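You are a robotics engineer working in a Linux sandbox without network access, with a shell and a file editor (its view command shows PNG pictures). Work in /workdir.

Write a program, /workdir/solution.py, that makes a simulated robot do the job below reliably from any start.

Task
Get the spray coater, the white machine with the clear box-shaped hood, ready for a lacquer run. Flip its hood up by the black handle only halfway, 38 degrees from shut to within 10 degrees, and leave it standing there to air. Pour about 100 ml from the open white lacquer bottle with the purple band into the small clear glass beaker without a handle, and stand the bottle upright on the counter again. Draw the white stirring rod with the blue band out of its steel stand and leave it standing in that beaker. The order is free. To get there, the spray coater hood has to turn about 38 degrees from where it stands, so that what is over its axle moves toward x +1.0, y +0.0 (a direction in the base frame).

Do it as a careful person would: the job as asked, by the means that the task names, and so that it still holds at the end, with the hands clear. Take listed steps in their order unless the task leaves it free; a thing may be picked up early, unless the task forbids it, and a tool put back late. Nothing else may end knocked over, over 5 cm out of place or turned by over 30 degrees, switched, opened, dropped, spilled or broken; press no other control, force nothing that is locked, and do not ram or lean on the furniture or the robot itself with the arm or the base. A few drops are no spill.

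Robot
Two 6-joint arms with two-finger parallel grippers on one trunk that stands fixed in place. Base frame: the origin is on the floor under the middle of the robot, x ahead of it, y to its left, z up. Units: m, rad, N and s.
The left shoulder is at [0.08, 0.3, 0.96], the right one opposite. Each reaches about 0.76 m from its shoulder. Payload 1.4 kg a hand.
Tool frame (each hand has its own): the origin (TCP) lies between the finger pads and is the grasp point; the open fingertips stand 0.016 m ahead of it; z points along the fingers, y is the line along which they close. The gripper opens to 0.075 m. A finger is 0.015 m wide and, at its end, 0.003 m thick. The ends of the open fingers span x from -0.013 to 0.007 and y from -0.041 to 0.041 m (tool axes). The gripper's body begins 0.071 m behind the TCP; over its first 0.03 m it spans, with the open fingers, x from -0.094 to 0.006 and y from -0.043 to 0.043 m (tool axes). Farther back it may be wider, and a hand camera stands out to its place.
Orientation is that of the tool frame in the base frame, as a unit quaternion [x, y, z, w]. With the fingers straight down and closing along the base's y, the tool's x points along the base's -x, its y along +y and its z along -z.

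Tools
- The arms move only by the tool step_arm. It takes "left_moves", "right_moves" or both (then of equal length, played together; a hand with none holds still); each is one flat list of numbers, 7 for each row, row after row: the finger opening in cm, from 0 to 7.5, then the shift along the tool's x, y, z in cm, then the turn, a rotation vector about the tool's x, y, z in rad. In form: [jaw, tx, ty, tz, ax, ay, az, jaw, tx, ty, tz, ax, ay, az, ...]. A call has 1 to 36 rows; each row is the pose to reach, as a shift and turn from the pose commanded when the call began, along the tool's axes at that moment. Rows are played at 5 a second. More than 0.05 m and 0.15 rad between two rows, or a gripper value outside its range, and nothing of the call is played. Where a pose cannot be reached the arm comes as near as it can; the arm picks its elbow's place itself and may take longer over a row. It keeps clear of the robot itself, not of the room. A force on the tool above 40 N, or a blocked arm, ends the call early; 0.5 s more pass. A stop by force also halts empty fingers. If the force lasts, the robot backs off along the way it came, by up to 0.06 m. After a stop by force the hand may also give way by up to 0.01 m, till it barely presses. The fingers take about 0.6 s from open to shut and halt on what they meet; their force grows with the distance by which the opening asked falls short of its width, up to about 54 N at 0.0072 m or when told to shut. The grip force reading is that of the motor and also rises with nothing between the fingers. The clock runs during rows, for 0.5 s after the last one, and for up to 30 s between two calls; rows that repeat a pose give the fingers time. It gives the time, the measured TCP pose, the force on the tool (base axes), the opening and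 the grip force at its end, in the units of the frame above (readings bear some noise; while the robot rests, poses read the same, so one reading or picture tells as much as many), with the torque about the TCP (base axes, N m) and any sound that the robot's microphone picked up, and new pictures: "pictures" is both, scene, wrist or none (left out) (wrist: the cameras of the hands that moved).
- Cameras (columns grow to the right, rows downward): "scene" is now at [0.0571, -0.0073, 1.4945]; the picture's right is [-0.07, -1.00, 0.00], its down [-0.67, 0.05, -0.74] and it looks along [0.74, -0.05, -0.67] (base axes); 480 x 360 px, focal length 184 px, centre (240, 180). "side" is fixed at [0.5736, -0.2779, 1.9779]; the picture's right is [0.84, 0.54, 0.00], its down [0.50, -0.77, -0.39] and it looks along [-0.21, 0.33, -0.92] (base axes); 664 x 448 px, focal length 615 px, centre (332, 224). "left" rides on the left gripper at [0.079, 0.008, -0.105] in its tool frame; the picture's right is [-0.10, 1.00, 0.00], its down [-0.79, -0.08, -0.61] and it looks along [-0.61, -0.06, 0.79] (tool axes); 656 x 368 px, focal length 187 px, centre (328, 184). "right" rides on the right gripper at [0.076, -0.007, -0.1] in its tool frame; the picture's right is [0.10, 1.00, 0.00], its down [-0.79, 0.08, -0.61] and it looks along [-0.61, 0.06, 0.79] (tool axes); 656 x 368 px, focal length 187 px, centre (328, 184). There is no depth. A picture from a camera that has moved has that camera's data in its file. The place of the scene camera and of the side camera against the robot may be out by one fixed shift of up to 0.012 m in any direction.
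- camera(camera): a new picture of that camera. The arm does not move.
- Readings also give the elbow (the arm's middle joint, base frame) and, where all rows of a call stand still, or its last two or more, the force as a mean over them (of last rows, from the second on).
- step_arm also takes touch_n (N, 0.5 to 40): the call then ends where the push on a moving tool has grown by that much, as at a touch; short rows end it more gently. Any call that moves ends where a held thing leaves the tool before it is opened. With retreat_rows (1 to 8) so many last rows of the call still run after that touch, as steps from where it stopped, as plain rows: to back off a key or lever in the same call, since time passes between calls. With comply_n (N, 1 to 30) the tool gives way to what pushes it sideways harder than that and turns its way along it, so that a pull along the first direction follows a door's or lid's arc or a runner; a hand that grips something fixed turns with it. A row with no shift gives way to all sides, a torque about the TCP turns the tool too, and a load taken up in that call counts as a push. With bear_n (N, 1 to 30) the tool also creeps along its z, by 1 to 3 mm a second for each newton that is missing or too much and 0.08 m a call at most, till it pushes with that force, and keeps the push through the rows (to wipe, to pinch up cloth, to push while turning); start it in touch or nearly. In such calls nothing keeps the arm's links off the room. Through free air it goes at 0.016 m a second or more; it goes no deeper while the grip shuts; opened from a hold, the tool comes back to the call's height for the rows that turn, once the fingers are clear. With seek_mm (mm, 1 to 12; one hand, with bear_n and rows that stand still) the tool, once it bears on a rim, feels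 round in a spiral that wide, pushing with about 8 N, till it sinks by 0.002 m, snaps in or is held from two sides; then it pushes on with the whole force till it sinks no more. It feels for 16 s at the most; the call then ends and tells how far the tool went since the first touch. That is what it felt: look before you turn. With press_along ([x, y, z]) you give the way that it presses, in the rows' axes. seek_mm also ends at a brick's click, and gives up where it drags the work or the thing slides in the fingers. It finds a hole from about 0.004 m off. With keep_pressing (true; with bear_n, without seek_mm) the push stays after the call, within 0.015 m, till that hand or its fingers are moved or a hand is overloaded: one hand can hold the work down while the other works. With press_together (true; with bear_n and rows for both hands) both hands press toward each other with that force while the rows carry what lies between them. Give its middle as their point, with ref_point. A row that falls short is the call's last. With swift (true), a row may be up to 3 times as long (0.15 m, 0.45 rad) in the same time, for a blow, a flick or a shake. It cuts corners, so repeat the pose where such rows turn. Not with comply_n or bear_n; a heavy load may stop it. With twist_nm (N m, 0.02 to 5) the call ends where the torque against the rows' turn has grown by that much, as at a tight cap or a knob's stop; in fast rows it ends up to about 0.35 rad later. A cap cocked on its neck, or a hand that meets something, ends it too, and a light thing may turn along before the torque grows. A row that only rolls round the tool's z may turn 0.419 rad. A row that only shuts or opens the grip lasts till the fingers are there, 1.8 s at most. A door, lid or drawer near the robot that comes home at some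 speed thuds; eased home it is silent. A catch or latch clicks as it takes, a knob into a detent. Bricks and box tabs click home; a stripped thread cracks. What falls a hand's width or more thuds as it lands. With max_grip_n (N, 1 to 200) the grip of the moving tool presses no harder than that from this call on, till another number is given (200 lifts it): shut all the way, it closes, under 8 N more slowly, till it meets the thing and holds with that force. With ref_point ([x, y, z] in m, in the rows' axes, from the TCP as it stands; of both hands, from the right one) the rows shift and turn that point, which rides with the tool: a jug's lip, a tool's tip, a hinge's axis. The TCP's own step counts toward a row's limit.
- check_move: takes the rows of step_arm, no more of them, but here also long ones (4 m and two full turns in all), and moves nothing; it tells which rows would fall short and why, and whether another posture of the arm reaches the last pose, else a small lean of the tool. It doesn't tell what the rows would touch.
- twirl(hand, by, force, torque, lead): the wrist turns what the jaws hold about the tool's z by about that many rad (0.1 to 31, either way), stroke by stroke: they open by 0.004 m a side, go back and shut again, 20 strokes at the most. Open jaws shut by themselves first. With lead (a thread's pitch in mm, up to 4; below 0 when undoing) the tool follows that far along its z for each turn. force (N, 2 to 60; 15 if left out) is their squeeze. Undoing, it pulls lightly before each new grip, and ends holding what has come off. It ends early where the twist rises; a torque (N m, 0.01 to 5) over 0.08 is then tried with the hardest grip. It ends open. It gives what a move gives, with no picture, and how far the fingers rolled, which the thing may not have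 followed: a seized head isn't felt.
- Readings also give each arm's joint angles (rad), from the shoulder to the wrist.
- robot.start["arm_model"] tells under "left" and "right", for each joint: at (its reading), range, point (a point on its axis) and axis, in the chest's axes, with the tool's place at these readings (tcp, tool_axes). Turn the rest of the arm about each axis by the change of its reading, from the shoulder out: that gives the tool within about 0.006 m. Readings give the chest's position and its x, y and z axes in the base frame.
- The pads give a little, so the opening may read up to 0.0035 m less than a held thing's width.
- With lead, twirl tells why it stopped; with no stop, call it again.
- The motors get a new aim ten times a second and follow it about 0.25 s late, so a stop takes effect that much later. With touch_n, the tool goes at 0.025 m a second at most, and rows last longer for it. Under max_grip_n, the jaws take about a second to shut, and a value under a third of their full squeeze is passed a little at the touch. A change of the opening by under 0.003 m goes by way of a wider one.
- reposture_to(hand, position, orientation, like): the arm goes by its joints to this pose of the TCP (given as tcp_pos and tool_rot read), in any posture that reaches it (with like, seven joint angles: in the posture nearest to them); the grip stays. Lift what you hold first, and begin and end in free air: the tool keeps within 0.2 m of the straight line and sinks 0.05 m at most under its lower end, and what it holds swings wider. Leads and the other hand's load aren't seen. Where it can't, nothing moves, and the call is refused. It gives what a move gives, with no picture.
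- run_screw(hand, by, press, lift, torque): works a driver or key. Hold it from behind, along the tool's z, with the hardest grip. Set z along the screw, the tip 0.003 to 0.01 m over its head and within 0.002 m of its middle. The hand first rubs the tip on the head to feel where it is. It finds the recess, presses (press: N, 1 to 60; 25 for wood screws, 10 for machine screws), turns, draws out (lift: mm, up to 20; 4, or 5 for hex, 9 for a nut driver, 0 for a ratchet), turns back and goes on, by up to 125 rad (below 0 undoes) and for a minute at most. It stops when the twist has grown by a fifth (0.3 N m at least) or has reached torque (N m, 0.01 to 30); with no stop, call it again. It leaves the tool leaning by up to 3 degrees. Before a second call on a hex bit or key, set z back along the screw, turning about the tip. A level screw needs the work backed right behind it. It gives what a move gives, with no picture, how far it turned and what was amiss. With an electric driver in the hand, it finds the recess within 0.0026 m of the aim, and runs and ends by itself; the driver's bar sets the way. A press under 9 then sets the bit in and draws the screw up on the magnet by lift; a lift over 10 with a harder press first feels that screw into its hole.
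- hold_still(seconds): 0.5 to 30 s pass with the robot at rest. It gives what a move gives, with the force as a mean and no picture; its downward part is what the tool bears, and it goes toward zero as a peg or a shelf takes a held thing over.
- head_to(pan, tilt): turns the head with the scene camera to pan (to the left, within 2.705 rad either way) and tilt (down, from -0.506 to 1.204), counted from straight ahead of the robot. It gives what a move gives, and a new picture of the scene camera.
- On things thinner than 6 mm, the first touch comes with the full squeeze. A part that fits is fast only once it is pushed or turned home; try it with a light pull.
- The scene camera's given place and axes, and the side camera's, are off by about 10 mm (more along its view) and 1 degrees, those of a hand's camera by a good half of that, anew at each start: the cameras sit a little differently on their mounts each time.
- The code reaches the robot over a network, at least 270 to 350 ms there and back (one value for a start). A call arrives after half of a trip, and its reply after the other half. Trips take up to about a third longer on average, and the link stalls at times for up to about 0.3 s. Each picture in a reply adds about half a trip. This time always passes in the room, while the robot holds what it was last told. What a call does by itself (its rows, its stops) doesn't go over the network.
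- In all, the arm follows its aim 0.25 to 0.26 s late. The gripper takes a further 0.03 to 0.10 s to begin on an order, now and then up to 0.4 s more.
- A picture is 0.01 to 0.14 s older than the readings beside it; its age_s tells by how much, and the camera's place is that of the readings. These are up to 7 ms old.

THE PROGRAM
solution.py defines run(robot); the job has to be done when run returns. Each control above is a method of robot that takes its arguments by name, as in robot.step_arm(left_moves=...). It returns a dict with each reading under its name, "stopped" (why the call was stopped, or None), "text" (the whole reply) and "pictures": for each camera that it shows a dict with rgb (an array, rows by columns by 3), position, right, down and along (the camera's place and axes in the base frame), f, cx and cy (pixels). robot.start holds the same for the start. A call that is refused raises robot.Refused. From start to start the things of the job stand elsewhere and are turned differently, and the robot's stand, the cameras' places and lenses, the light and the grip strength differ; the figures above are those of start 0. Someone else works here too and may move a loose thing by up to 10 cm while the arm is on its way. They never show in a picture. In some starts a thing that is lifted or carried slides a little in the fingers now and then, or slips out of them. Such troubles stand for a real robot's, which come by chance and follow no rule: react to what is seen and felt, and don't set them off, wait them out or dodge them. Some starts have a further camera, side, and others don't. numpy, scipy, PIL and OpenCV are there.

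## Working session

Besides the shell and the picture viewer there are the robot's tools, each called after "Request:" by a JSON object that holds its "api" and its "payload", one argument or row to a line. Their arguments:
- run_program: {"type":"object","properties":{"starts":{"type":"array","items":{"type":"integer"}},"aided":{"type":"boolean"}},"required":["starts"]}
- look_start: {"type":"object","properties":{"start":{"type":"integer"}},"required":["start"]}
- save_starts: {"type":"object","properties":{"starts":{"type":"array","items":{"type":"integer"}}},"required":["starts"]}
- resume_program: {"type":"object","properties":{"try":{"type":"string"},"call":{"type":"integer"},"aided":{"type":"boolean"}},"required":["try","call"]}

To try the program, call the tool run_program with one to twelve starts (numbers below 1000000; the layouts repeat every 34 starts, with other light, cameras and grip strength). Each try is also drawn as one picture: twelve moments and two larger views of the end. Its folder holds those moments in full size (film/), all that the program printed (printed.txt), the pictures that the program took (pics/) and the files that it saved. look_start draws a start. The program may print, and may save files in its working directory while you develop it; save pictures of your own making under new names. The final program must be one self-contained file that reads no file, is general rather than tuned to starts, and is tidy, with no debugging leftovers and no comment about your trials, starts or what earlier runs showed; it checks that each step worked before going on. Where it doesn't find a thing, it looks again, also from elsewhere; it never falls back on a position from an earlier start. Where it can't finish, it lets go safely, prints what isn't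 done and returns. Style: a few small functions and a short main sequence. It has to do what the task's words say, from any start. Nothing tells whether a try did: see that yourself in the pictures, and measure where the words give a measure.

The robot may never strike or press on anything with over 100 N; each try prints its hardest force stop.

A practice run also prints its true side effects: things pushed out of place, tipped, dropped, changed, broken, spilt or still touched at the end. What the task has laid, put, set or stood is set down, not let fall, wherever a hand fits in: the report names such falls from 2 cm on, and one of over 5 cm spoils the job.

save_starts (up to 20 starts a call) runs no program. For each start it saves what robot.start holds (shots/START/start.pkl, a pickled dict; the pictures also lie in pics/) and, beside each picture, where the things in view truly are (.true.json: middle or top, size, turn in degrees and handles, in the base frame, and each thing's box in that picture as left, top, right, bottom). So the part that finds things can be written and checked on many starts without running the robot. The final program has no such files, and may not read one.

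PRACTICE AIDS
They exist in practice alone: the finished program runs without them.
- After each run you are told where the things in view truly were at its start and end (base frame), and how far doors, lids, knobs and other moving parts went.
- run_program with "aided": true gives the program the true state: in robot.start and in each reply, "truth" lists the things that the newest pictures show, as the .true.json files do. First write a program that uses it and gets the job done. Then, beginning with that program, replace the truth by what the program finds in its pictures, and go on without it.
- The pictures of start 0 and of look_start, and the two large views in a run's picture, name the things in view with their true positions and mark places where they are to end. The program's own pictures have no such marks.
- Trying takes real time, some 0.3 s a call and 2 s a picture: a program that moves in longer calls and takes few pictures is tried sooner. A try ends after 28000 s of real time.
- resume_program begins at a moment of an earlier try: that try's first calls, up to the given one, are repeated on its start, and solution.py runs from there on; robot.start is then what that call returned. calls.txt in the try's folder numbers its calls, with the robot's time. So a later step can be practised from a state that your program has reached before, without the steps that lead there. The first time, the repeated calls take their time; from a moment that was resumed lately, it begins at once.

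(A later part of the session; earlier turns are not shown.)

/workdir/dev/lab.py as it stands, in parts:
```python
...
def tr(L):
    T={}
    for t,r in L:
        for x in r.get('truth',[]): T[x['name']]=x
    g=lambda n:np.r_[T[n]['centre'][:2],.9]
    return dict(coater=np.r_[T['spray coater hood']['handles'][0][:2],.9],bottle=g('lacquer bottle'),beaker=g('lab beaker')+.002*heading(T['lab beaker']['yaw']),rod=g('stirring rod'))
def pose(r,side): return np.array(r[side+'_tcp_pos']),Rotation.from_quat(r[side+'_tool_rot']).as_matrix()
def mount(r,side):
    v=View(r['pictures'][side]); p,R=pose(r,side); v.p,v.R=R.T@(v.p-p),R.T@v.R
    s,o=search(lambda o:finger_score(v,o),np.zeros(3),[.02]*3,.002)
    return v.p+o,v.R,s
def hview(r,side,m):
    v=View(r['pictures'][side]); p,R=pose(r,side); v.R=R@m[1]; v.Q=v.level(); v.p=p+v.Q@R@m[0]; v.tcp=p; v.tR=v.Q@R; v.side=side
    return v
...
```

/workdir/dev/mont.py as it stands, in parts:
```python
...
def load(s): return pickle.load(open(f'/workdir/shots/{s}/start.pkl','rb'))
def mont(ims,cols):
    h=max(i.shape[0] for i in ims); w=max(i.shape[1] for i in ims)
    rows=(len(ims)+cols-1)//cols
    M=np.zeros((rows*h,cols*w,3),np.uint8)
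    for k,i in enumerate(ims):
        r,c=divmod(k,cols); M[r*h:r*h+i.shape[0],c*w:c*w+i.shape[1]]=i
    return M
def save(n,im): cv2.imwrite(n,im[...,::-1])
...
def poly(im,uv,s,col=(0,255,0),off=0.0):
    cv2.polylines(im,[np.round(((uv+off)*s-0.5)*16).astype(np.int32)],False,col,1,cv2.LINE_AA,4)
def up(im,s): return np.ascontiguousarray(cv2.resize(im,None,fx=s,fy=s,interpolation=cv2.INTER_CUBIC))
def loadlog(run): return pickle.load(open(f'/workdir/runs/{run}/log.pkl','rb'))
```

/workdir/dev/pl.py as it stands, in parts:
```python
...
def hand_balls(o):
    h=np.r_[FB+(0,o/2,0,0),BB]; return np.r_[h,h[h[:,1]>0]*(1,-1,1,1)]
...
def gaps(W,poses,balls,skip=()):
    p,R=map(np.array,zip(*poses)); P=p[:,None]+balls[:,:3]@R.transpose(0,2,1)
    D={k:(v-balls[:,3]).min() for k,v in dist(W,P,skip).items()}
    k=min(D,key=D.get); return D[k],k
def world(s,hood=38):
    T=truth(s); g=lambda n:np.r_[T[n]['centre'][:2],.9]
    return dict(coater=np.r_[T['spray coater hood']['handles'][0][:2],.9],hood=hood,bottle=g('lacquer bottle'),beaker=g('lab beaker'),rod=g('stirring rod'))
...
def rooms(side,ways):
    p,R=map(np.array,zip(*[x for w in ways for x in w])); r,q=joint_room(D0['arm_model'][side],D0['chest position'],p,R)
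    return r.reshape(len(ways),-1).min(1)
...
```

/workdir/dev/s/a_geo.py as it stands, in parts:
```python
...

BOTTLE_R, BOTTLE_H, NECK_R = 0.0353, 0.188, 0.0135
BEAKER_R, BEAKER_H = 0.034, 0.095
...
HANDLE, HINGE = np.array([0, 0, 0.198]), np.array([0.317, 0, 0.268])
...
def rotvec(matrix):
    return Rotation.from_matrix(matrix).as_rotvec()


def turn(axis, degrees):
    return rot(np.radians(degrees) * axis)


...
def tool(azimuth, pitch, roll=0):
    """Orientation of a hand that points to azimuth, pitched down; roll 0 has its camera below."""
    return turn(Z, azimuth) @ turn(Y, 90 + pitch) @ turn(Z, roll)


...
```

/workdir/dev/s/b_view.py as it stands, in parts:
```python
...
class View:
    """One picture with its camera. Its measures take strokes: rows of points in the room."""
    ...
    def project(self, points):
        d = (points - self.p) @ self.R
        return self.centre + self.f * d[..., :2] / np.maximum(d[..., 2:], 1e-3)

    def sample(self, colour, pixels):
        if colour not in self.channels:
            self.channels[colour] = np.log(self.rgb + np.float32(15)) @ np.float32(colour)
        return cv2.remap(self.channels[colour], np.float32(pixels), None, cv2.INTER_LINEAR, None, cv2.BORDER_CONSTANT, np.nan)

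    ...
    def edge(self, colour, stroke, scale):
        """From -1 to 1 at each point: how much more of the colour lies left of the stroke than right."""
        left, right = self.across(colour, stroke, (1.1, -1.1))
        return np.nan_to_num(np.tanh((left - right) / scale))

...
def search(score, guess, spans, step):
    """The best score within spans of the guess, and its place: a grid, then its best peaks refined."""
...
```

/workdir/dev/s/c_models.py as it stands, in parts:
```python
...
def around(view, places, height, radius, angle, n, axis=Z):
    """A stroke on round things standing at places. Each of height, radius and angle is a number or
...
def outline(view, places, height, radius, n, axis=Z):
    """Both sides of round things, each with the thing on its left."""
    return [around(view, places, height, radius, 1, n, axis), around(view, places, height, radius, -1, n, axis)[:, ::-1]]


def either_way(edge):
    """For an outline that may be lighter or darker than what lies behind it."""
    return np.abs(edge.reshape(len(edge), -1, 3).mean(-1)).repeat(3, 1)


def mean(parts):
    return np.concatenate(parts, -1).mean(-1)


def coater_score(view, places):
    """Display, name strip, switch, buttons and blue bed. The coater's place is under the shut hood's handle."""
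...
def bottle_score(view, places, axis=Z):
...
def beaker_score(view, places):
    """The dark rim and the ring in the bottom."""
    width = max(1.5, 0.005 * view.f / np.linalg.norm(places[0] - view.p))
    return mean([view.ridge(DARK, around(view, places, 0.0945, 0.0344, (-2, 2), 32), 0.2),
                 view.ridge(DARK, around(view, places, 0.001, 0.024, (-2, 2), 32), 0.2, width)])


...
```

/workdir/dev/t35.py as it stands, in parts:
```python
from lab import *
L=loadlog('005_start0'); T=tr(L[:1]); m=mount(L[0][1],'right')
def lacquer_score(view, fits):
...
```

View /tmp/a.png

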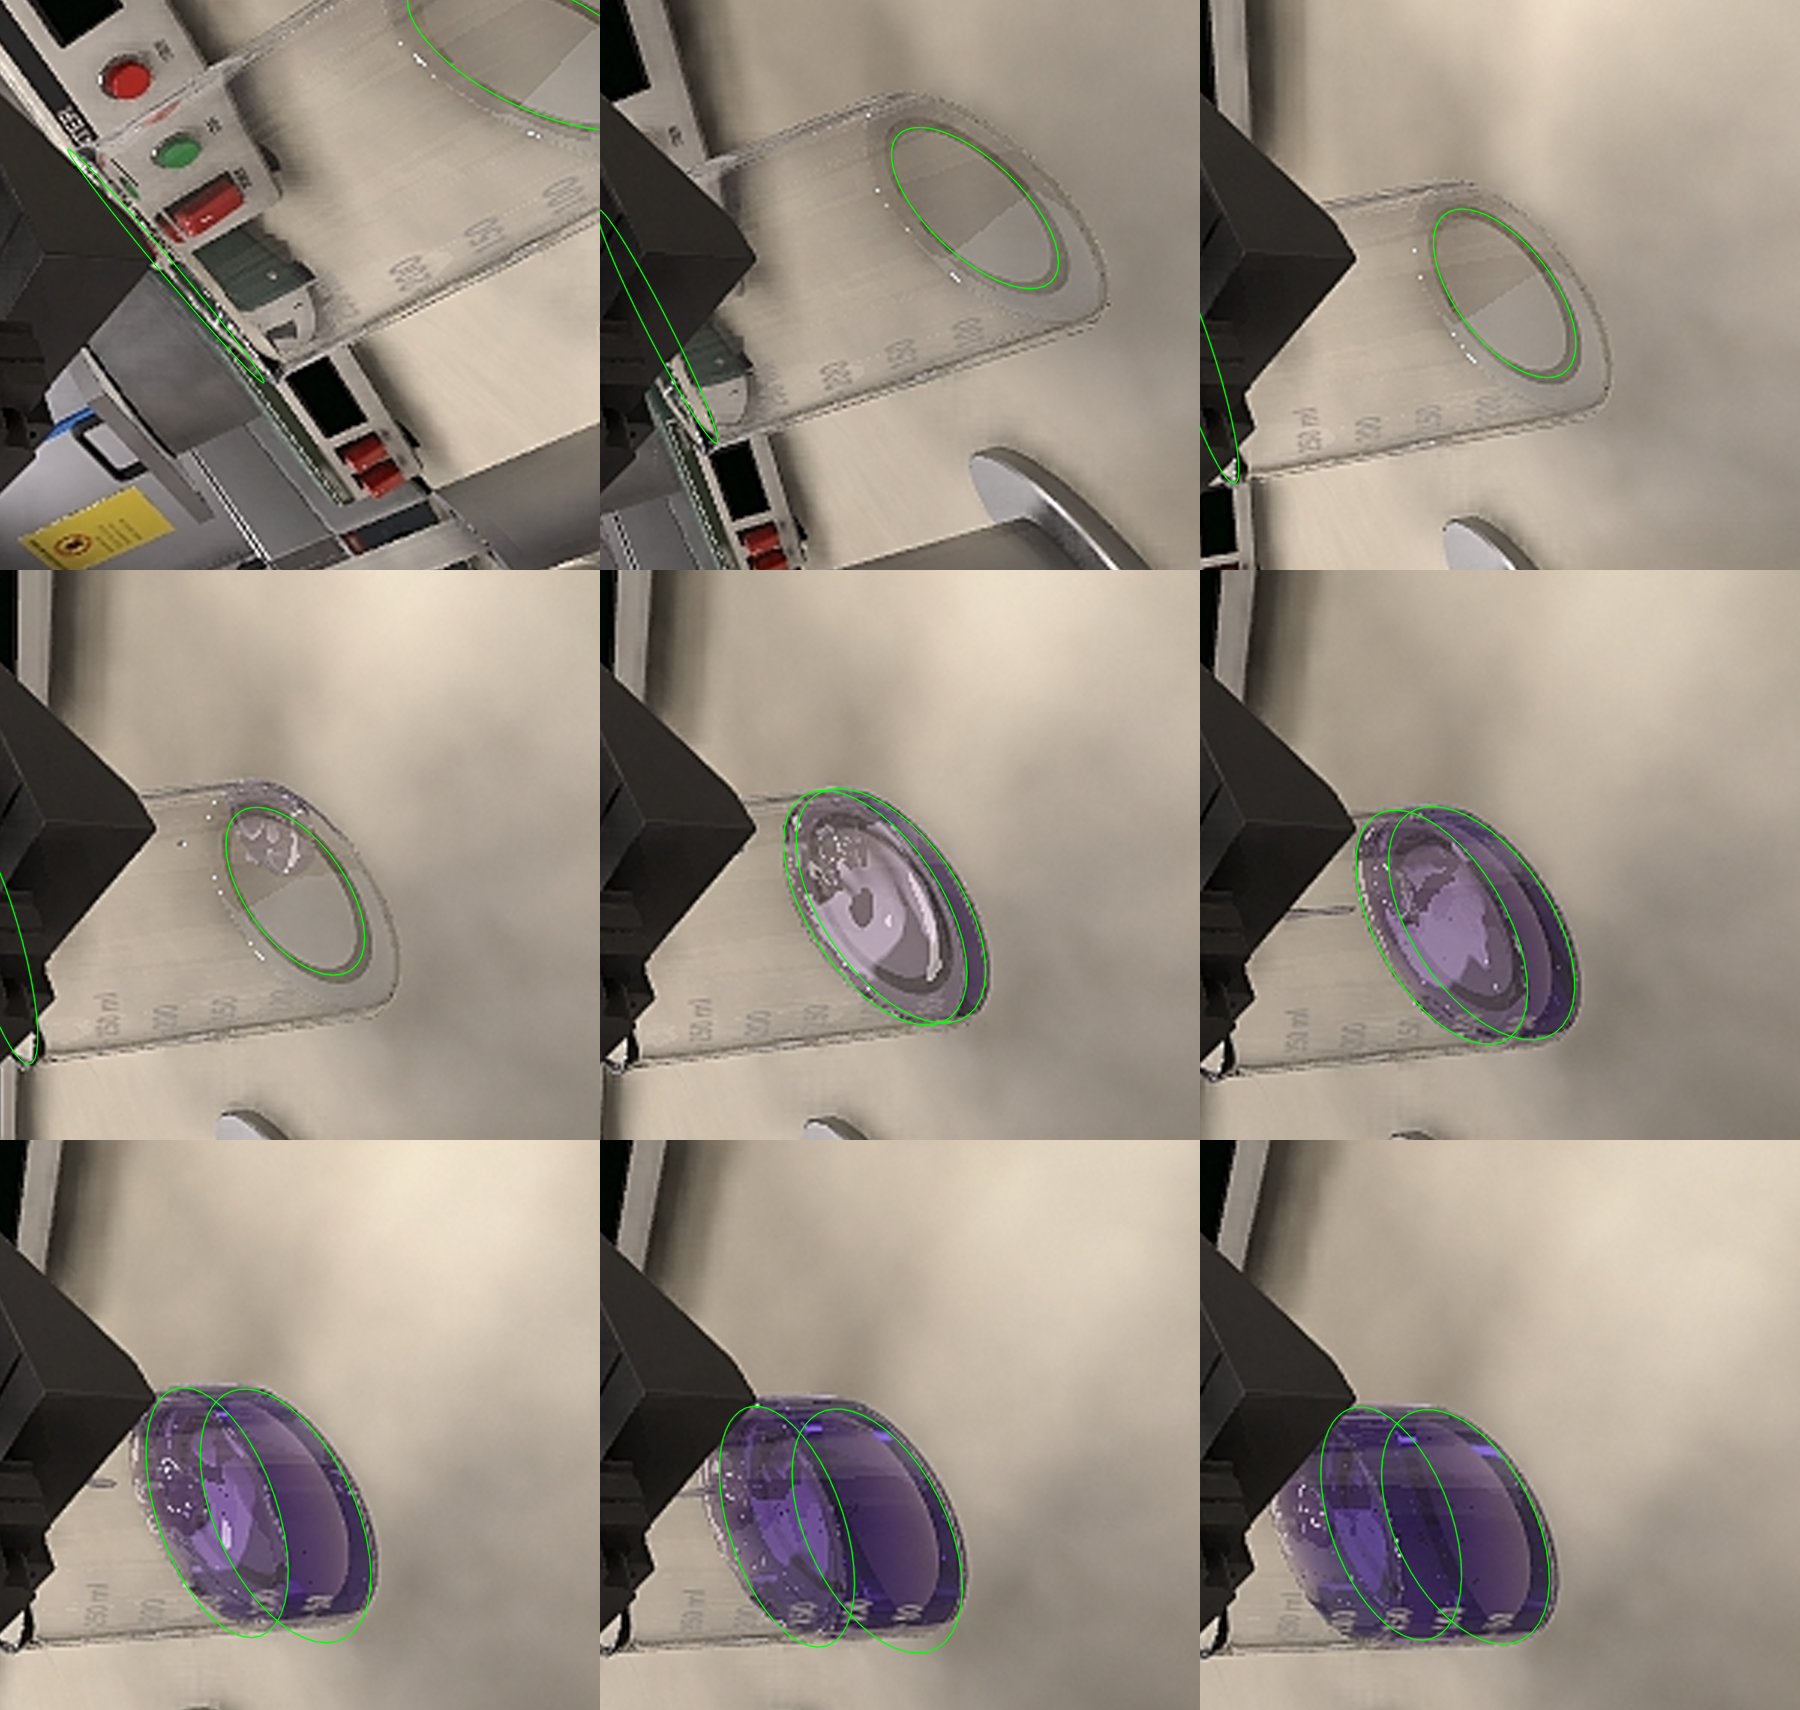

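```bash
cd /workdir/dev; cat > t36.py <<'E'
from lab import *
L=loadlog('005_start0'); T=tr(L[:1]); m=mount(L[0][1],'right')
P={t:r for t,r in L if t[0]=='t' and 'right' in r.get('pictures',{})}
v=hview(P['t72'],'right',m); Q=v.Q
sb,b=search(lambda c:beaker_score(v,c),T['beaker'],[.036]*3,.003)
def view(t):
    r=P[t]; v=View(r['pictures']['right']); p,R=pose(r,'right'); v.R=Q@R@m[1]; v.p=p+Q@R@m[0]; return v
def wall(v,b,ang,hs,r=.0325): return np.stack([around(v,b[None],(hs[0],hs[1]),r,a,hs[2])[0] for a in ang],1)
ims=[]
for t in('t72','t76','t78','t80','t82','t84','t86','t88'):
    v=view(t); G=wall(v,b,np.linspace(-1.2,3.2,440),(.095,-.005,500),.0335)
    im=cv2.remap(v.rgb,np.float32(v.project(G)),None,cv2.INTER_CUBIC)
    for h in range(0,95,10): y=int((95-h)*5); im[y,::8]=(0,255,0); cv2.putText(im,str(h),(0,y),0,.4,(0,255,0),1)
    cv2.putText(im,t,(200,14),0,.5,(255,255,0),1); ims.append(im)
    G=wall(v,b,np.linspace(1.3,2.7,15),(0,.06,121)); pu=v.sample(PURPLE,v.project(G))
    print(t,np.round(100*np.median(pu,1)[::4]).astype(int).tolist())
save('/tmp/a.png',mont(ims,4))
E
python3 t36.py
```

```text
t72 [-2, -3, -3, -3, -3, -3, -3, -3, -3, -3, -3, -3, -3, -3, -3, -3, -3, -3, -2, -3, -2, -2, -2, -2, -2, -2, -1, -1, -2, -2, -1]
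t76 [-2, -2, -3, -3, -3, -3, -3, -3, -3, -3, -3, -3, -3, -3, -3, -3, -3, -3, -3, -2, -2, -2, -2, -2, -1, -2, -2, -1, -2, -2, -1]
t78 [8, 8, 7, 5, 1, -2, -3, -3, -3, -3, -3, -3, -3, -3, -2, -3, -3, -3, -2, -2, -2, -2, -2, -2, -2, -2, -1, -1, -1, -1, 0]
t80 [15, 18, 18, 18, 16, 14, 9, 4, 0, -2, -3, -3, -3, -3, -3, -3, -3, -2, -3, -2, -2, -1, -2, -1, -2, -2, -2, -2, -2, -2, -1]
t82 [24, 23, 23, 26, 27, 29, 26, 24, 19, 19, 13, 9, 3, 0, -3, -2, -3, -3, -3, -2, -1, -2, -2, -3, -2, -2, -1, -2, -1, -2, -3]
t84 [39, 32, 35, 29, 26, 27, 30, 34, 34, 28, 23, 20, 19, 17, 15, 10, 6, 2, -1, -3, -3, -2, -1, -2, -2, -2, -2, -1, -2, -2, -2]
t86 [43, 34, 34, 42, 40, 35, 36, 36, 35, 38, 41, 36, 30, 22, 19, 16, 16, 20, 19, 15, 11, 3, 1, 0, -2, -2, -2, -1, -2, -2, -2]
t88 [31, 40, 44, 46, 45, 43, 37, 29, 35, 37, 34, 28, 32, 32, 26, 23, 23, 23, 26, 22, 18, 1, 1, 2, 0, 0, 0, 0, 0, -1, 0]
```

View /tmp/a.png

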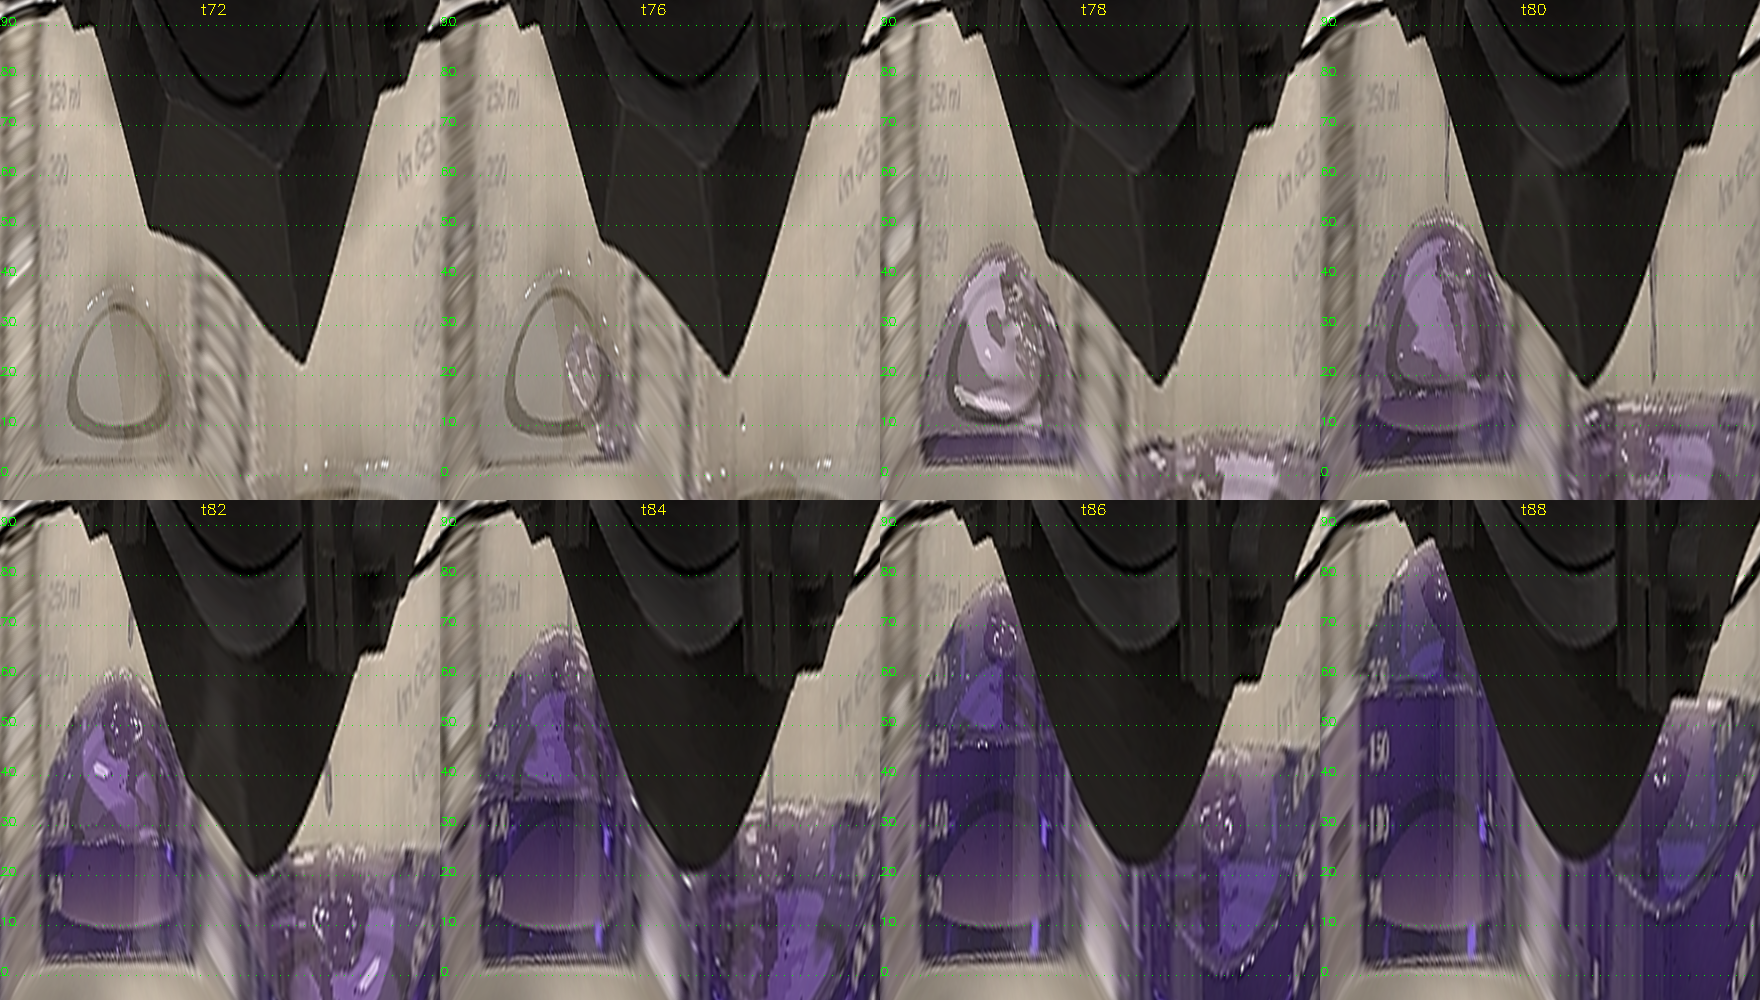

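```bash
cd /workdir/dev; cat > t37.py <<'E'
from lab import *
W=[v for k,v in pickle.load(open('/tmp/V2.pkl','rb')).items() if k[1]=='bot']
for v in W:
    s,c=search(lambda p:bottle_score(v,p),v.T['bottle'],[.03,.03,.015],.003); print('%.2f'%s,1000*(c-v.T['bottle']),'coater %.2f'%v.sc)
L=loadlog('005_start0'); T=tr(L[:1]); m=mount(L[0][1],'right')
for t,r in L:
    if 'right' not in r.get('pictures',{}): continue
    if t in('bot far','appr','in','close'):
        v=hview(r,'right',m)
        sc,c=search(lambda c:coater_score(v,c),T['coater'],[.036]*3,.003)
        s,b=search(lambda p:bottle_score(v,p),T['bottle'],[.03,.03,.015],.003); print(t,'coater %.2f'%sc,1000*(c-T['coater']),'%.2f'%s,1000*(b-T['bottle']),'tool',1000*v.tR.T@(b+.085*Z-v.tcp), np.degrees(rotvec(v.Q)))
    if t in('close','lift','lift2','t0','t30','t45','t60','t72','t80','t88','down'):
        v=View(r['pictures']['right']); v.p,v.R=m[0],m[1]
        def pl(f):
            ax=np.sin(10*f[:,2:])*Z-np.cos(10*f[:,2:])*X
            return f[:,:1]*X+f[:,1:2]*Z-.085*ax,ax
        t0=time.time(); s,f=search(lambda f:bottle_score(v,*pl(f)),np.array([0,0,-np.radians(15)/10]),[.024,.015,.024],.003)
        print('   hand',t,'%.2f'%s,1000*f[:2],np.degrees(10*f[2]).round(1),'%.2f'%(time.time()-t0))
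E
python3 t37.py
```

```text
0.58 [-7.5 -2.3  0.2] coater 0.48
0.49 [4.1 3.8 0.4] coater 0.41
0.42 [-0.8 -0.6  2.4] coater 0.46
0.63 [ 1.3 -1.3  1.9] coater 0.48
0.43 [-3.1 -2.6  0.4] coater 0.38
0.56 [ 2.2 -0.6  2.6] coater 0.50
0.48 [-7.4 -5.6  0.5] coater 0.40
0.57 [1.1 1.7 0.9] coater 0.53
0.38 [-0.7  0.   0.9] coater 0.27
0.44 [-1.5 -0.6  0.8] coater 0.27
0.53 [-2.2  0.9  0. ] coater 0.41
0.47 [-3.6  0.   0. ] coater 0.43
bot far coater 0.48 [ 7.8  1.3 -3.9] 0.62 [ 4.7  0.8 -3.4] tool [-28.3   1.5 139.3] [-2.1 -1.8  0.2]
appr coater 0.52 [12.2  5.1 -3.4] 0.63 [ 6.7  0.2 -2.1] tool [-9.2 -0.3 85.8] [-2.1 -1.4 -0.5]
appr coater 0.42 [ 7.1  3.3 -3.4] 0.51 [ 6.4 -0.2 -2.1] tool [-16.8   0.5  46.5] [-2.2 -1.6 -0.6]
appr coater 0.42 [ 2.1 -2.6 -3.9] 0.52 [ 8.2  0.  -0.7] tool [-10.1  -0.4  44.1] [-2.2 -1.6 -0.5]
in coater 0.35 [-6.5 -9.9 -4.5] 0.22 [ 4.5 -1.5 -3.2] tool [ 1.7 -1.4 -0.1] [-2.2 -1.6 -0.5]
close coater 0.34 [-7.1 -9.4 -4.3] 0.24 [ 2.2 -0.6 -4.1] tool [ 3.2  0.  -2.1] [-2.3 -1.6 -0.4]
   hand close 0.27 [ 1.7 -1.7] -18.9 0.14
   hand lift 0.27 [ 0.8 -1.1] -19.1 0.13
   hand lift2 0.31 [0.2 0.2] -16.1 0.19
   hand t0 0.31 [ 5.4 -4.3] -18.4 0.19
   hand t30 0.31 [0.  0.2] -16.1 0.17
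   hand t45 0.29 [0.6 0. ] -16.4 0.14
   hand t60 0.33 [0.2 0.2] -16.2 0.15
   hand t72 0.33 [-0.2  0.2] -16.0 0.13
   hand t80 0.32 [1.1 0. ] -9.6 0.13
   hand t88 0.33 [ 3.6 -2.3] -15.8 0.13
   hand down 0.28 [ 1.7 -0.7] -9.0 0.13
```

```bash
cd /workdir/dev; cat > t38.py <<'E'
from lab import *
L=loadlog('005_start0'); T=tr(L[:1]); m=mount(L[0][1],'right'); ims=[]
for t,r in L:
    if 'right' not in r.get('pictures',{}): continue
    if t in('close','t0','t80'):
        v=View(r['pictures']['right']); v.p,v.R=m[0],m[1]
        def pl(f):
            ax=np.sin(10*f[:,2:])*Z-np.cos(10*f[:,2:])*X
            return f[:,:1]*X+f[:,1:2]*Z-.085*ax,ax
        im=up(v.rgb,3)
        for f,col in(((0,0,-16.1),(0,255,0)),((.0011,0,-9.6),(255,0,0))):
            f=np.array([f]); f[0,2]=np.radians(f[0,2])/10; p,ax=pl(f)
            for s in outline(v,p,(.012,.128),BOTTLE_R,9,ax)+[around(v,p,h,rr,(-1,1),30,ax) for h,rr in((.001,.0335),(.1045,BOTTLE_R),(.117,BOTTLE_R))]: poly(im,v.project(s[0]),3,col,.5)
        ims.append(im[:850,700:1350])
save('/tmp/a.png',mont(ims,3))
E
python3 t38.py
```

```text
(no output)
```

View /tmp/a.png

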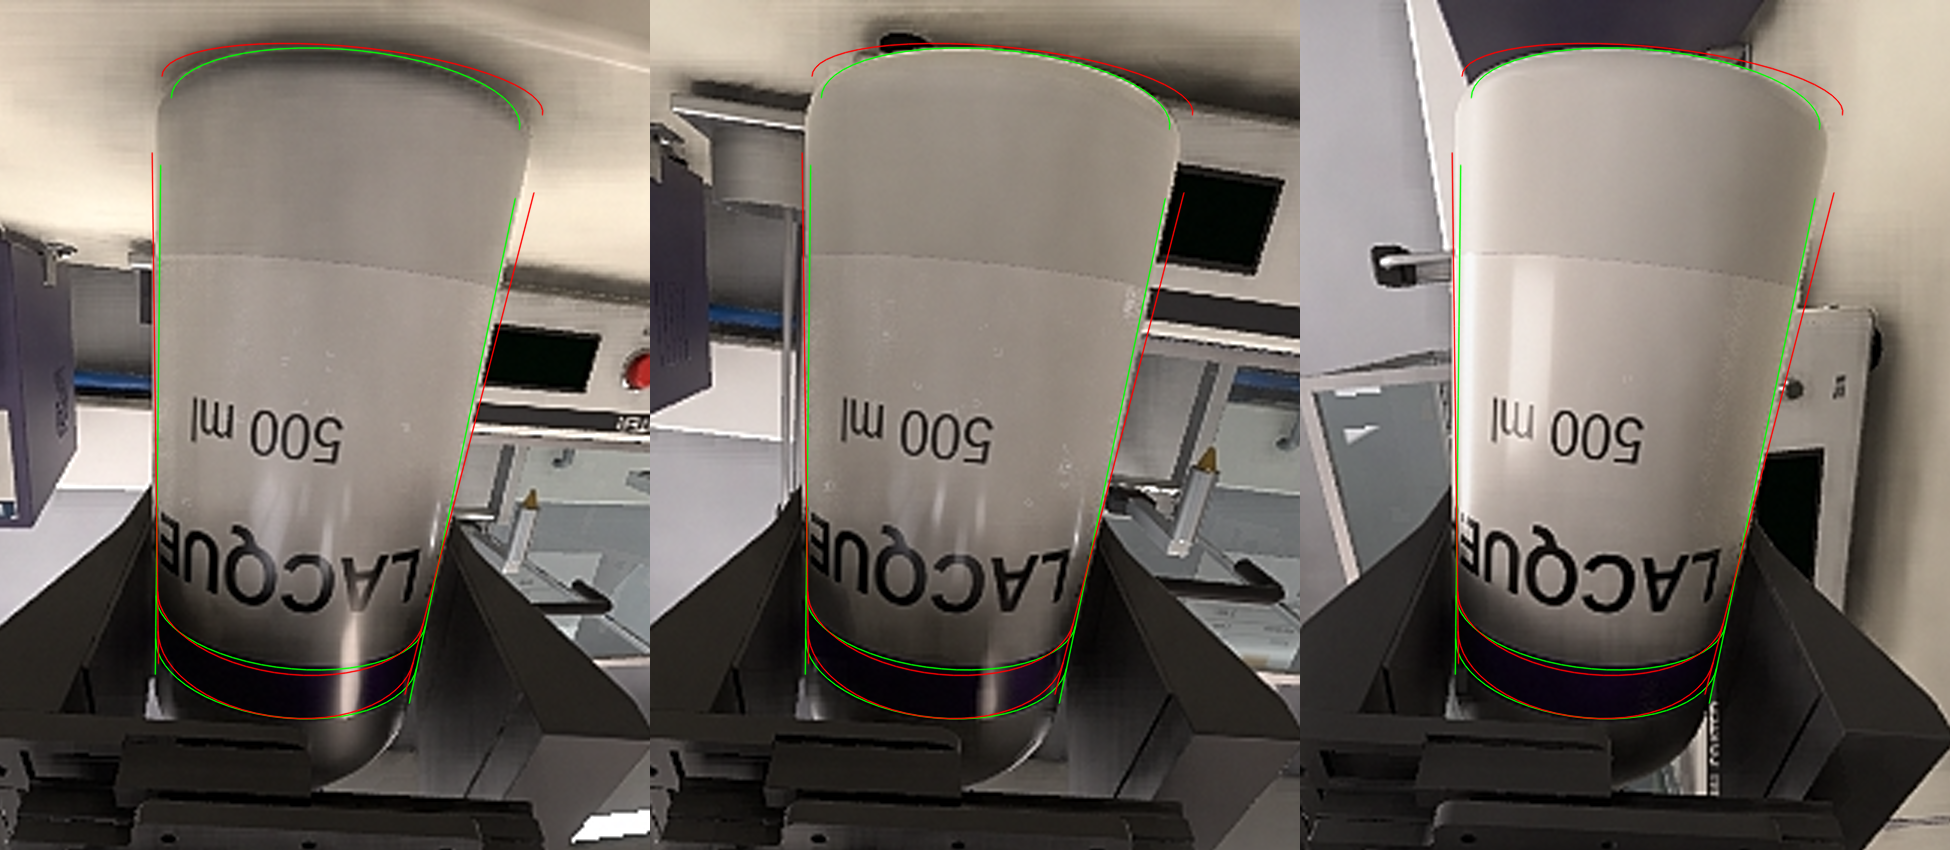

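```bash
cd /workdir/dev; cat > t39.py <<'E'
from lab import *
L=loadlog('005_start0'); T=tr(L[:1]); m=mount(L[0][1],'right'); ims=[]
def held(view,places,axis,R,lab):
    ring=lambda *a:around(view,places,*a,axis)
    body=outline(view,places,(.012,.085),R,12,axis)+[ring(.001,.0335,(-.8,.8),15)]
    return mean([either_way(view.edge(DARK,s,.2)) for s in body]+[view.edge(DARK,ring(.1045,R,(-.85,.85),15),.3),view.edge(DARK,ring(.117,R,(.85,-.85),6),.3)]+([either_way(view.edge(DARK,ring(lab,R,(-.8,.8),9),.06))] if lab else []))
def pl(f):
    ax=np.sin(10*f[:,2:])*Z-np.cos(10*f[:,2:])*X
    return f[:,:1]*X+f[:,1:2]*Z-.085*ax,ax
V=[]
for t,r in L:
    if 'right' in r.get('pictures',{}) and t in('close','lift','lift2','t0','t30','t45','t60','t72','t80','t88','down'):
        v=View(r['pictures']['right']); v.p,v.R=m[0],m[1]; V.append(v)
for R,lab,step in((.0353,0,.003),(.0353,0,.002),(.036,0,.003),(.036,0,.002),(.036,0,.0015)):
    t0=time.time(); F=[]
    for v in V:
        s,f=search(lambda f:held(v,*pl(f),R,lab),np.array([0.0007,0.001,-np.radians(14)/10]),[.024,.012,.024],step); F.append(np.r_[100*s,1000*f[:2],np.degrees(10*f[2])])
    print(R,step,'%.2f'%((time.time()-t0)/len(V))); print(np.array(F).T)
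E
python3 t39.py
```

```text
0.0353 0.003 0.07
[[ 61.8  56.9  68.8  69.1  66.9  59.8  62.9  61.1  59.2  61.9  68.4]
 [  2.    3.9  -0.    3.5   2.4   2.2   2.6   0.3   4.3   2.9   2.2]
 [ -0.7  -2.2   0.1  -2.2  -1.4  -1.2  -1.6  -0.5  -2.8  -1.8  -1.2]
 [-13.8 -14.3 -16.6 -15.2 -15.7 -15.3 -15.4 -19.4 -15.6 -14.9 -15.6]]
0.0353 0.002 0.12
[[ 67.7  66.4  69.   69.2  67.   62.8  66.6  67.5  64.6  63.2  68.3]
 [  1.8   0.1   0.2   3.5   2.4  -0.   -0.    0.2  -0.3   0.2   2.2]
 [ -1.1  -0.1  -0.1  -2.1  -1.5  -0.1   0.   -0.3   0.4  -0.6  -1.3]
 [-16.  -17.  -17.  -15.1 -15.8 -17.3 -16.6 -17.  -16.4 -19.7 -15.7]]
0.036 0.003 0.07
[[ 69.3  77.9  79.1  69.6  71.9  67.4  74.5  75.6  72.4  80.9  66.8]
 [  1.6   0.1   0.1   3.    0.1  -0.1  -0.1   0.3   0.3   0.3   2.2]
 [  0.1   0.8   0.8  -1.1   1.4   1.6   1.6   0.2   0.6   0.6  -0.7]
 [-14.6 -15.7 -15.7 -16.3 -14.2 -14.  -13.8 -16.8 -15.5 -15.5 -16.9]]
0.036 0.002 0.13
[[ 69.5  78.2  79.5  77.3  73.5  71.7  77.6  75.8  72.1  81.4  66.8]
 [  1.6   0.2   0.2   0.3   0.2  -0.2  -0.2  -0.3   0.3   0.3   2.2]
 [  0.1   0.7   0.9   0.8   1.    1.1   1.1   1.    0.6   0.6  -0.7]
 [-14.6 -15.9 -15.7 -15.6 -15.1 -15.8 -15.3 -16.1 -15.7 -15.7 -17.1]]
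0.036 0.0015 0.27
[[ 69.5  78.2  79.6  70.1  73.6  71.5  77.4  77.   72.6  81.5  66.8]
 [  1.5   0.2   0.2   2.5   0.1  -0.1  -0.    0.3   0.3   0.3   2.2]
 [  0.2   0.6   0.8  -1.2   1.    0.8   0.8   0.4   0.6   0.5  -0.7]
 [-14.5 -15.9 -15.7 -18.1 -15.2 -16.3 -15.9 -16.3 -15.5 -15.8 -17.1]]
```

```bash
cd /workdir/dev; sed -i 's/BOTTLE_R, BOTTLE_H, NECK_R = 0.0353/BOTTLE_R, BOTTLE_H, NECK_R = 0.036/' s/a_geo.py; cat > t40.py <<'E'
from pl import *
def hp(W,a): return W['coater']+HINGE+turn(Y,a)@(HANDLE-HINGE)
def way(W,az,p0,p1,ro):
    G=tool(az,p0,ro); G1=tool(az,p1,ro)
    return [(hp(W,0)-b*G[:,2],G) for b in(.12,.06,.03)]+[(hp(W,a),tool(az,p0+(p1-p0)*a/38,ro)) for a in(0,10,20,30,38,42)]+[(hp(W,38)-.06*G1[:,2],G1)]
for s in range(34):
    W=world(s,0); out=[]
    for side,sg in(('left',1),('right',-1)):
        C=[(az,p0,p1,ro) for az in(0,-15*sg,-30*sg) for p0 in(15,25,35) for p1 in(-10,0,10,20) for ro in(90,-90)]
        ways=[way(W,*c) for c in C]; rm=rooms(side,ways)
        gp=[gaps(W,w[:6],hand_balls(.03),('handle','hood')) for w in ways]
        o=sorted(zip(C,gp,rm),key=lambda x:-min(x[1][0],x[2]*.15,.035)+1e-5*(abs(x[0][0])+abs(x[0][1]-x[0][2])))[0]
        out.append('%s %s %d %s/%d'%(side[0],o[0],1000*o[1][0],o[1][1],np.degrees(o[2])))
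    print(s,W['coater'][:2],'%-45s'%out[0],out[1])
E
python3 t40.py; python3 -c "
from mont import *
m=load(0)['arm_model']['left']
for k in m: print(k,np.round(m[k],3).tolist())"
```

```text
0 [0.586 0.07 ] l (-15, 25, 0, 90) 37 rod/27                  r (30, 15, -10, -90) 49 bottle/12
1 [0.586 0.07 ] l (-15, 25, 0, 90) 36 rod/27                  r (30, 15, -10, -90) 45 bottle/12
2 [ 0.586 -0.03 ] l (-15, 15, -10, -90) 59 rod/21               r (0, 15, 0, 90) 62 bottle/14
3 [0.586 0.07 ] l (-15, 25, 0, 90) 36 rod/27                  r (30, 15, -10, -90) 66 rod/12
4 [0.586 0.07 ] l (-15, 25, 0, 90) 38 rod/27                  r (30, 15, -10, -90) 40 rod/12
5 [0.586 0.07 ] l (0, 15, 0, -90) 42 rod/17                   r (30, 15, -10, -90) 68 bottle/12
6 [0.636 0.07 ] l (-15, 25, -10, 90) 36 rod/24                r (30, 35, -10, -90) 60 rod/-25
7 [0.586 0.02 ] l (0, 15, 0, -90) 82 base/14                  r (15, 15, -10, 90) 82 base/21
8 [0.586 0.12 ] l (0, 15, 0, 90) 35 bottle/27                 r (15, 25, -10, 90) 27 bottle/-7
9 [0.586 0.07 ] l (-15, 25, 0, 90) 41 bottle/27               r (15, 35, -10, 90) 36 bottle/12
10 [0.586 0.02 ] l (0, 15, 0, -90) 42 rod/14                   r (15, 15, -10, 90) 65 rod/21
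11 [0.586 0.07 ] l (-15, 25, 0, 90) 40 rod/27                  r (30, 15, -10, -90) 33 bottle/12
12 [0.586 0.07 ] l (-15, 25, 0, 90) 38 rod/27                  r (30, 15, -10, -90) 53 rod/12
13 [0.586 0.12 ] l (0, 15, 0, -90) 54 bottle/19                r (15, 25, -10, 90) 0 bottle/-7
14 [0.586 0.02 ] l (0, 15, 0, -90) 67 bottle/14                r (15, 15, -10, 90) 39 bottle/21
15 [0.586 0.07 ] l (-15, 25, 0, -90) 37 bottle/24              r (15, 35, -10, 90) 31 bottle/12
16 [0.586 0.12 ] l (0, 15, 0, 90) 82 base/27                   r (15, 25, -10, 90) 81 base/-7
17 [0.636 0.12 ] l (0, 15, -10, 90) 73 rod/16                  r (15, 35, 0, 90) 82 base/-53
18 [0.586 0.07 ] l (-15, 25, 0, 90) 39 rod/27                  r (30, 15, -10, -90) 48 rod/12
19 [0.586 0.07 ] l (0, 15, 0, -90) 82 base/17                  r (30, 15, -10, -90) 51 bottle/12
20 [0.586 0.07 ] l (0, 15, 0, -90) 82 base/17                  r (30, 15, -10, -90) 76 bottle/12
21 [ 0.586 -0.03 ] l (-15, 15, -10, -90) 56 rod/21               r (0, 15, 0, 90) 76 beaker/14
22 [0.586 0.07 ] l (-15, 15, 0, 90) 44 bottle/27               r (15, 35, -10, 90) 47 bottle/12
23 [0.586 0.07 ] l (-15, 25, 0, 90) 37 rod/27                  r (15, 35, -10, 90) 49 rod/12
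24 [0.586 0.07 ] l (0, 15, 0, -90) 82 base/17                  r (30, 15, -10, -90) 48 bottle/12
25 [0.586 0.12 ] l (0, 15, 0, 90) 35 rod/27                    r (15, 25, -10, 90) 68 rod/-7
26 [ 0.636 -0.08 ] l (-30, 35, -10, 90) 29 bottle/-30            r (15, 25, -10, -90) 39 bottle/25
27 [0.636 0.12 ] l (0, 15, -10, 90) 76 beaker/16               r (15, 35, 0, 90) 82 base/-53
28 [0.586 0.07 ] l (-15, 25, 0, 90) 38 rod/27                  r (15, 35, -10, 90) 40 rod/12
29 [0.586 0.02 ] l (0, 15, 0, -90) 42 rod/14                   r (15, 15, -10, 90) 65 bottle/21
30 [ 0.586 -0.03 ] l (-30, 25, -10, 90) 39 rod/26                r (0, 35, -10, -90) 47 rod/14
31 [ 0.586 -0.03 ] l (-15, 15, -10, -90) 70 rod/21               r (0, 15, 0, 90) 76 bottle/14
32 [0.586 0.07 ] l (-15, 25, 0, 90) 37 rod/27                  r (30, 15, -10, -90) 58 rod/12
33 [0.636 0.12 ] l (0, 15, -10, 90) 77 beaker/16               r (15, 35, 0, 90) 82 base/-53
at [-0.001, 0.13, 0.0, 2.048, 0.975, 1.565, -0.006]
range [[-2.583, 3.019], [-1.536, 2.059], [0.0, 0.0], [0.035, 3.054], [-1.536, 1.536], [0.035, 3.107], [-2.059, 2.059]]
point [[0.06, 0.3, -0.041], [0.08, 0.3, 0.0], [0.08, 0.3, 0.0], [0.114, 0.3, 0.262], [0.35, 0.3, 0.171], [0.388, 0.3, 0.097], [0.348, 0.3, 0.062]]
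axis [[0.0, 0.0, -1.0], [-0.001, 1.0, 0.0], [0.0, 0.0, 0.0], [-0.001, 1.0, 0.0], [-0.001, 1.0, 0.0], [1.0, 0.001, -0.012], [0.012, 0.006, 1.0]]Traceback (most recent call last):
  File "<string>", line 4, in <module>
    for k in m: print(k,np.round(m[k],3).tolist())
                        ~~~~~~~~^^^^^^^^
    return _wrapfunc(a, 'round', decimals=decimals, out=out)
    return _wrapit(obj, method, *args, **kwds)
    result = getattr(arr, method)(*args, **kwds)
numpy._core._exceptions._UFuncOutputCastingError: Cannot cast ufunc 'multiply' output from dtype('float64') to dtype('bool') with casting rule 'same_kind'
```

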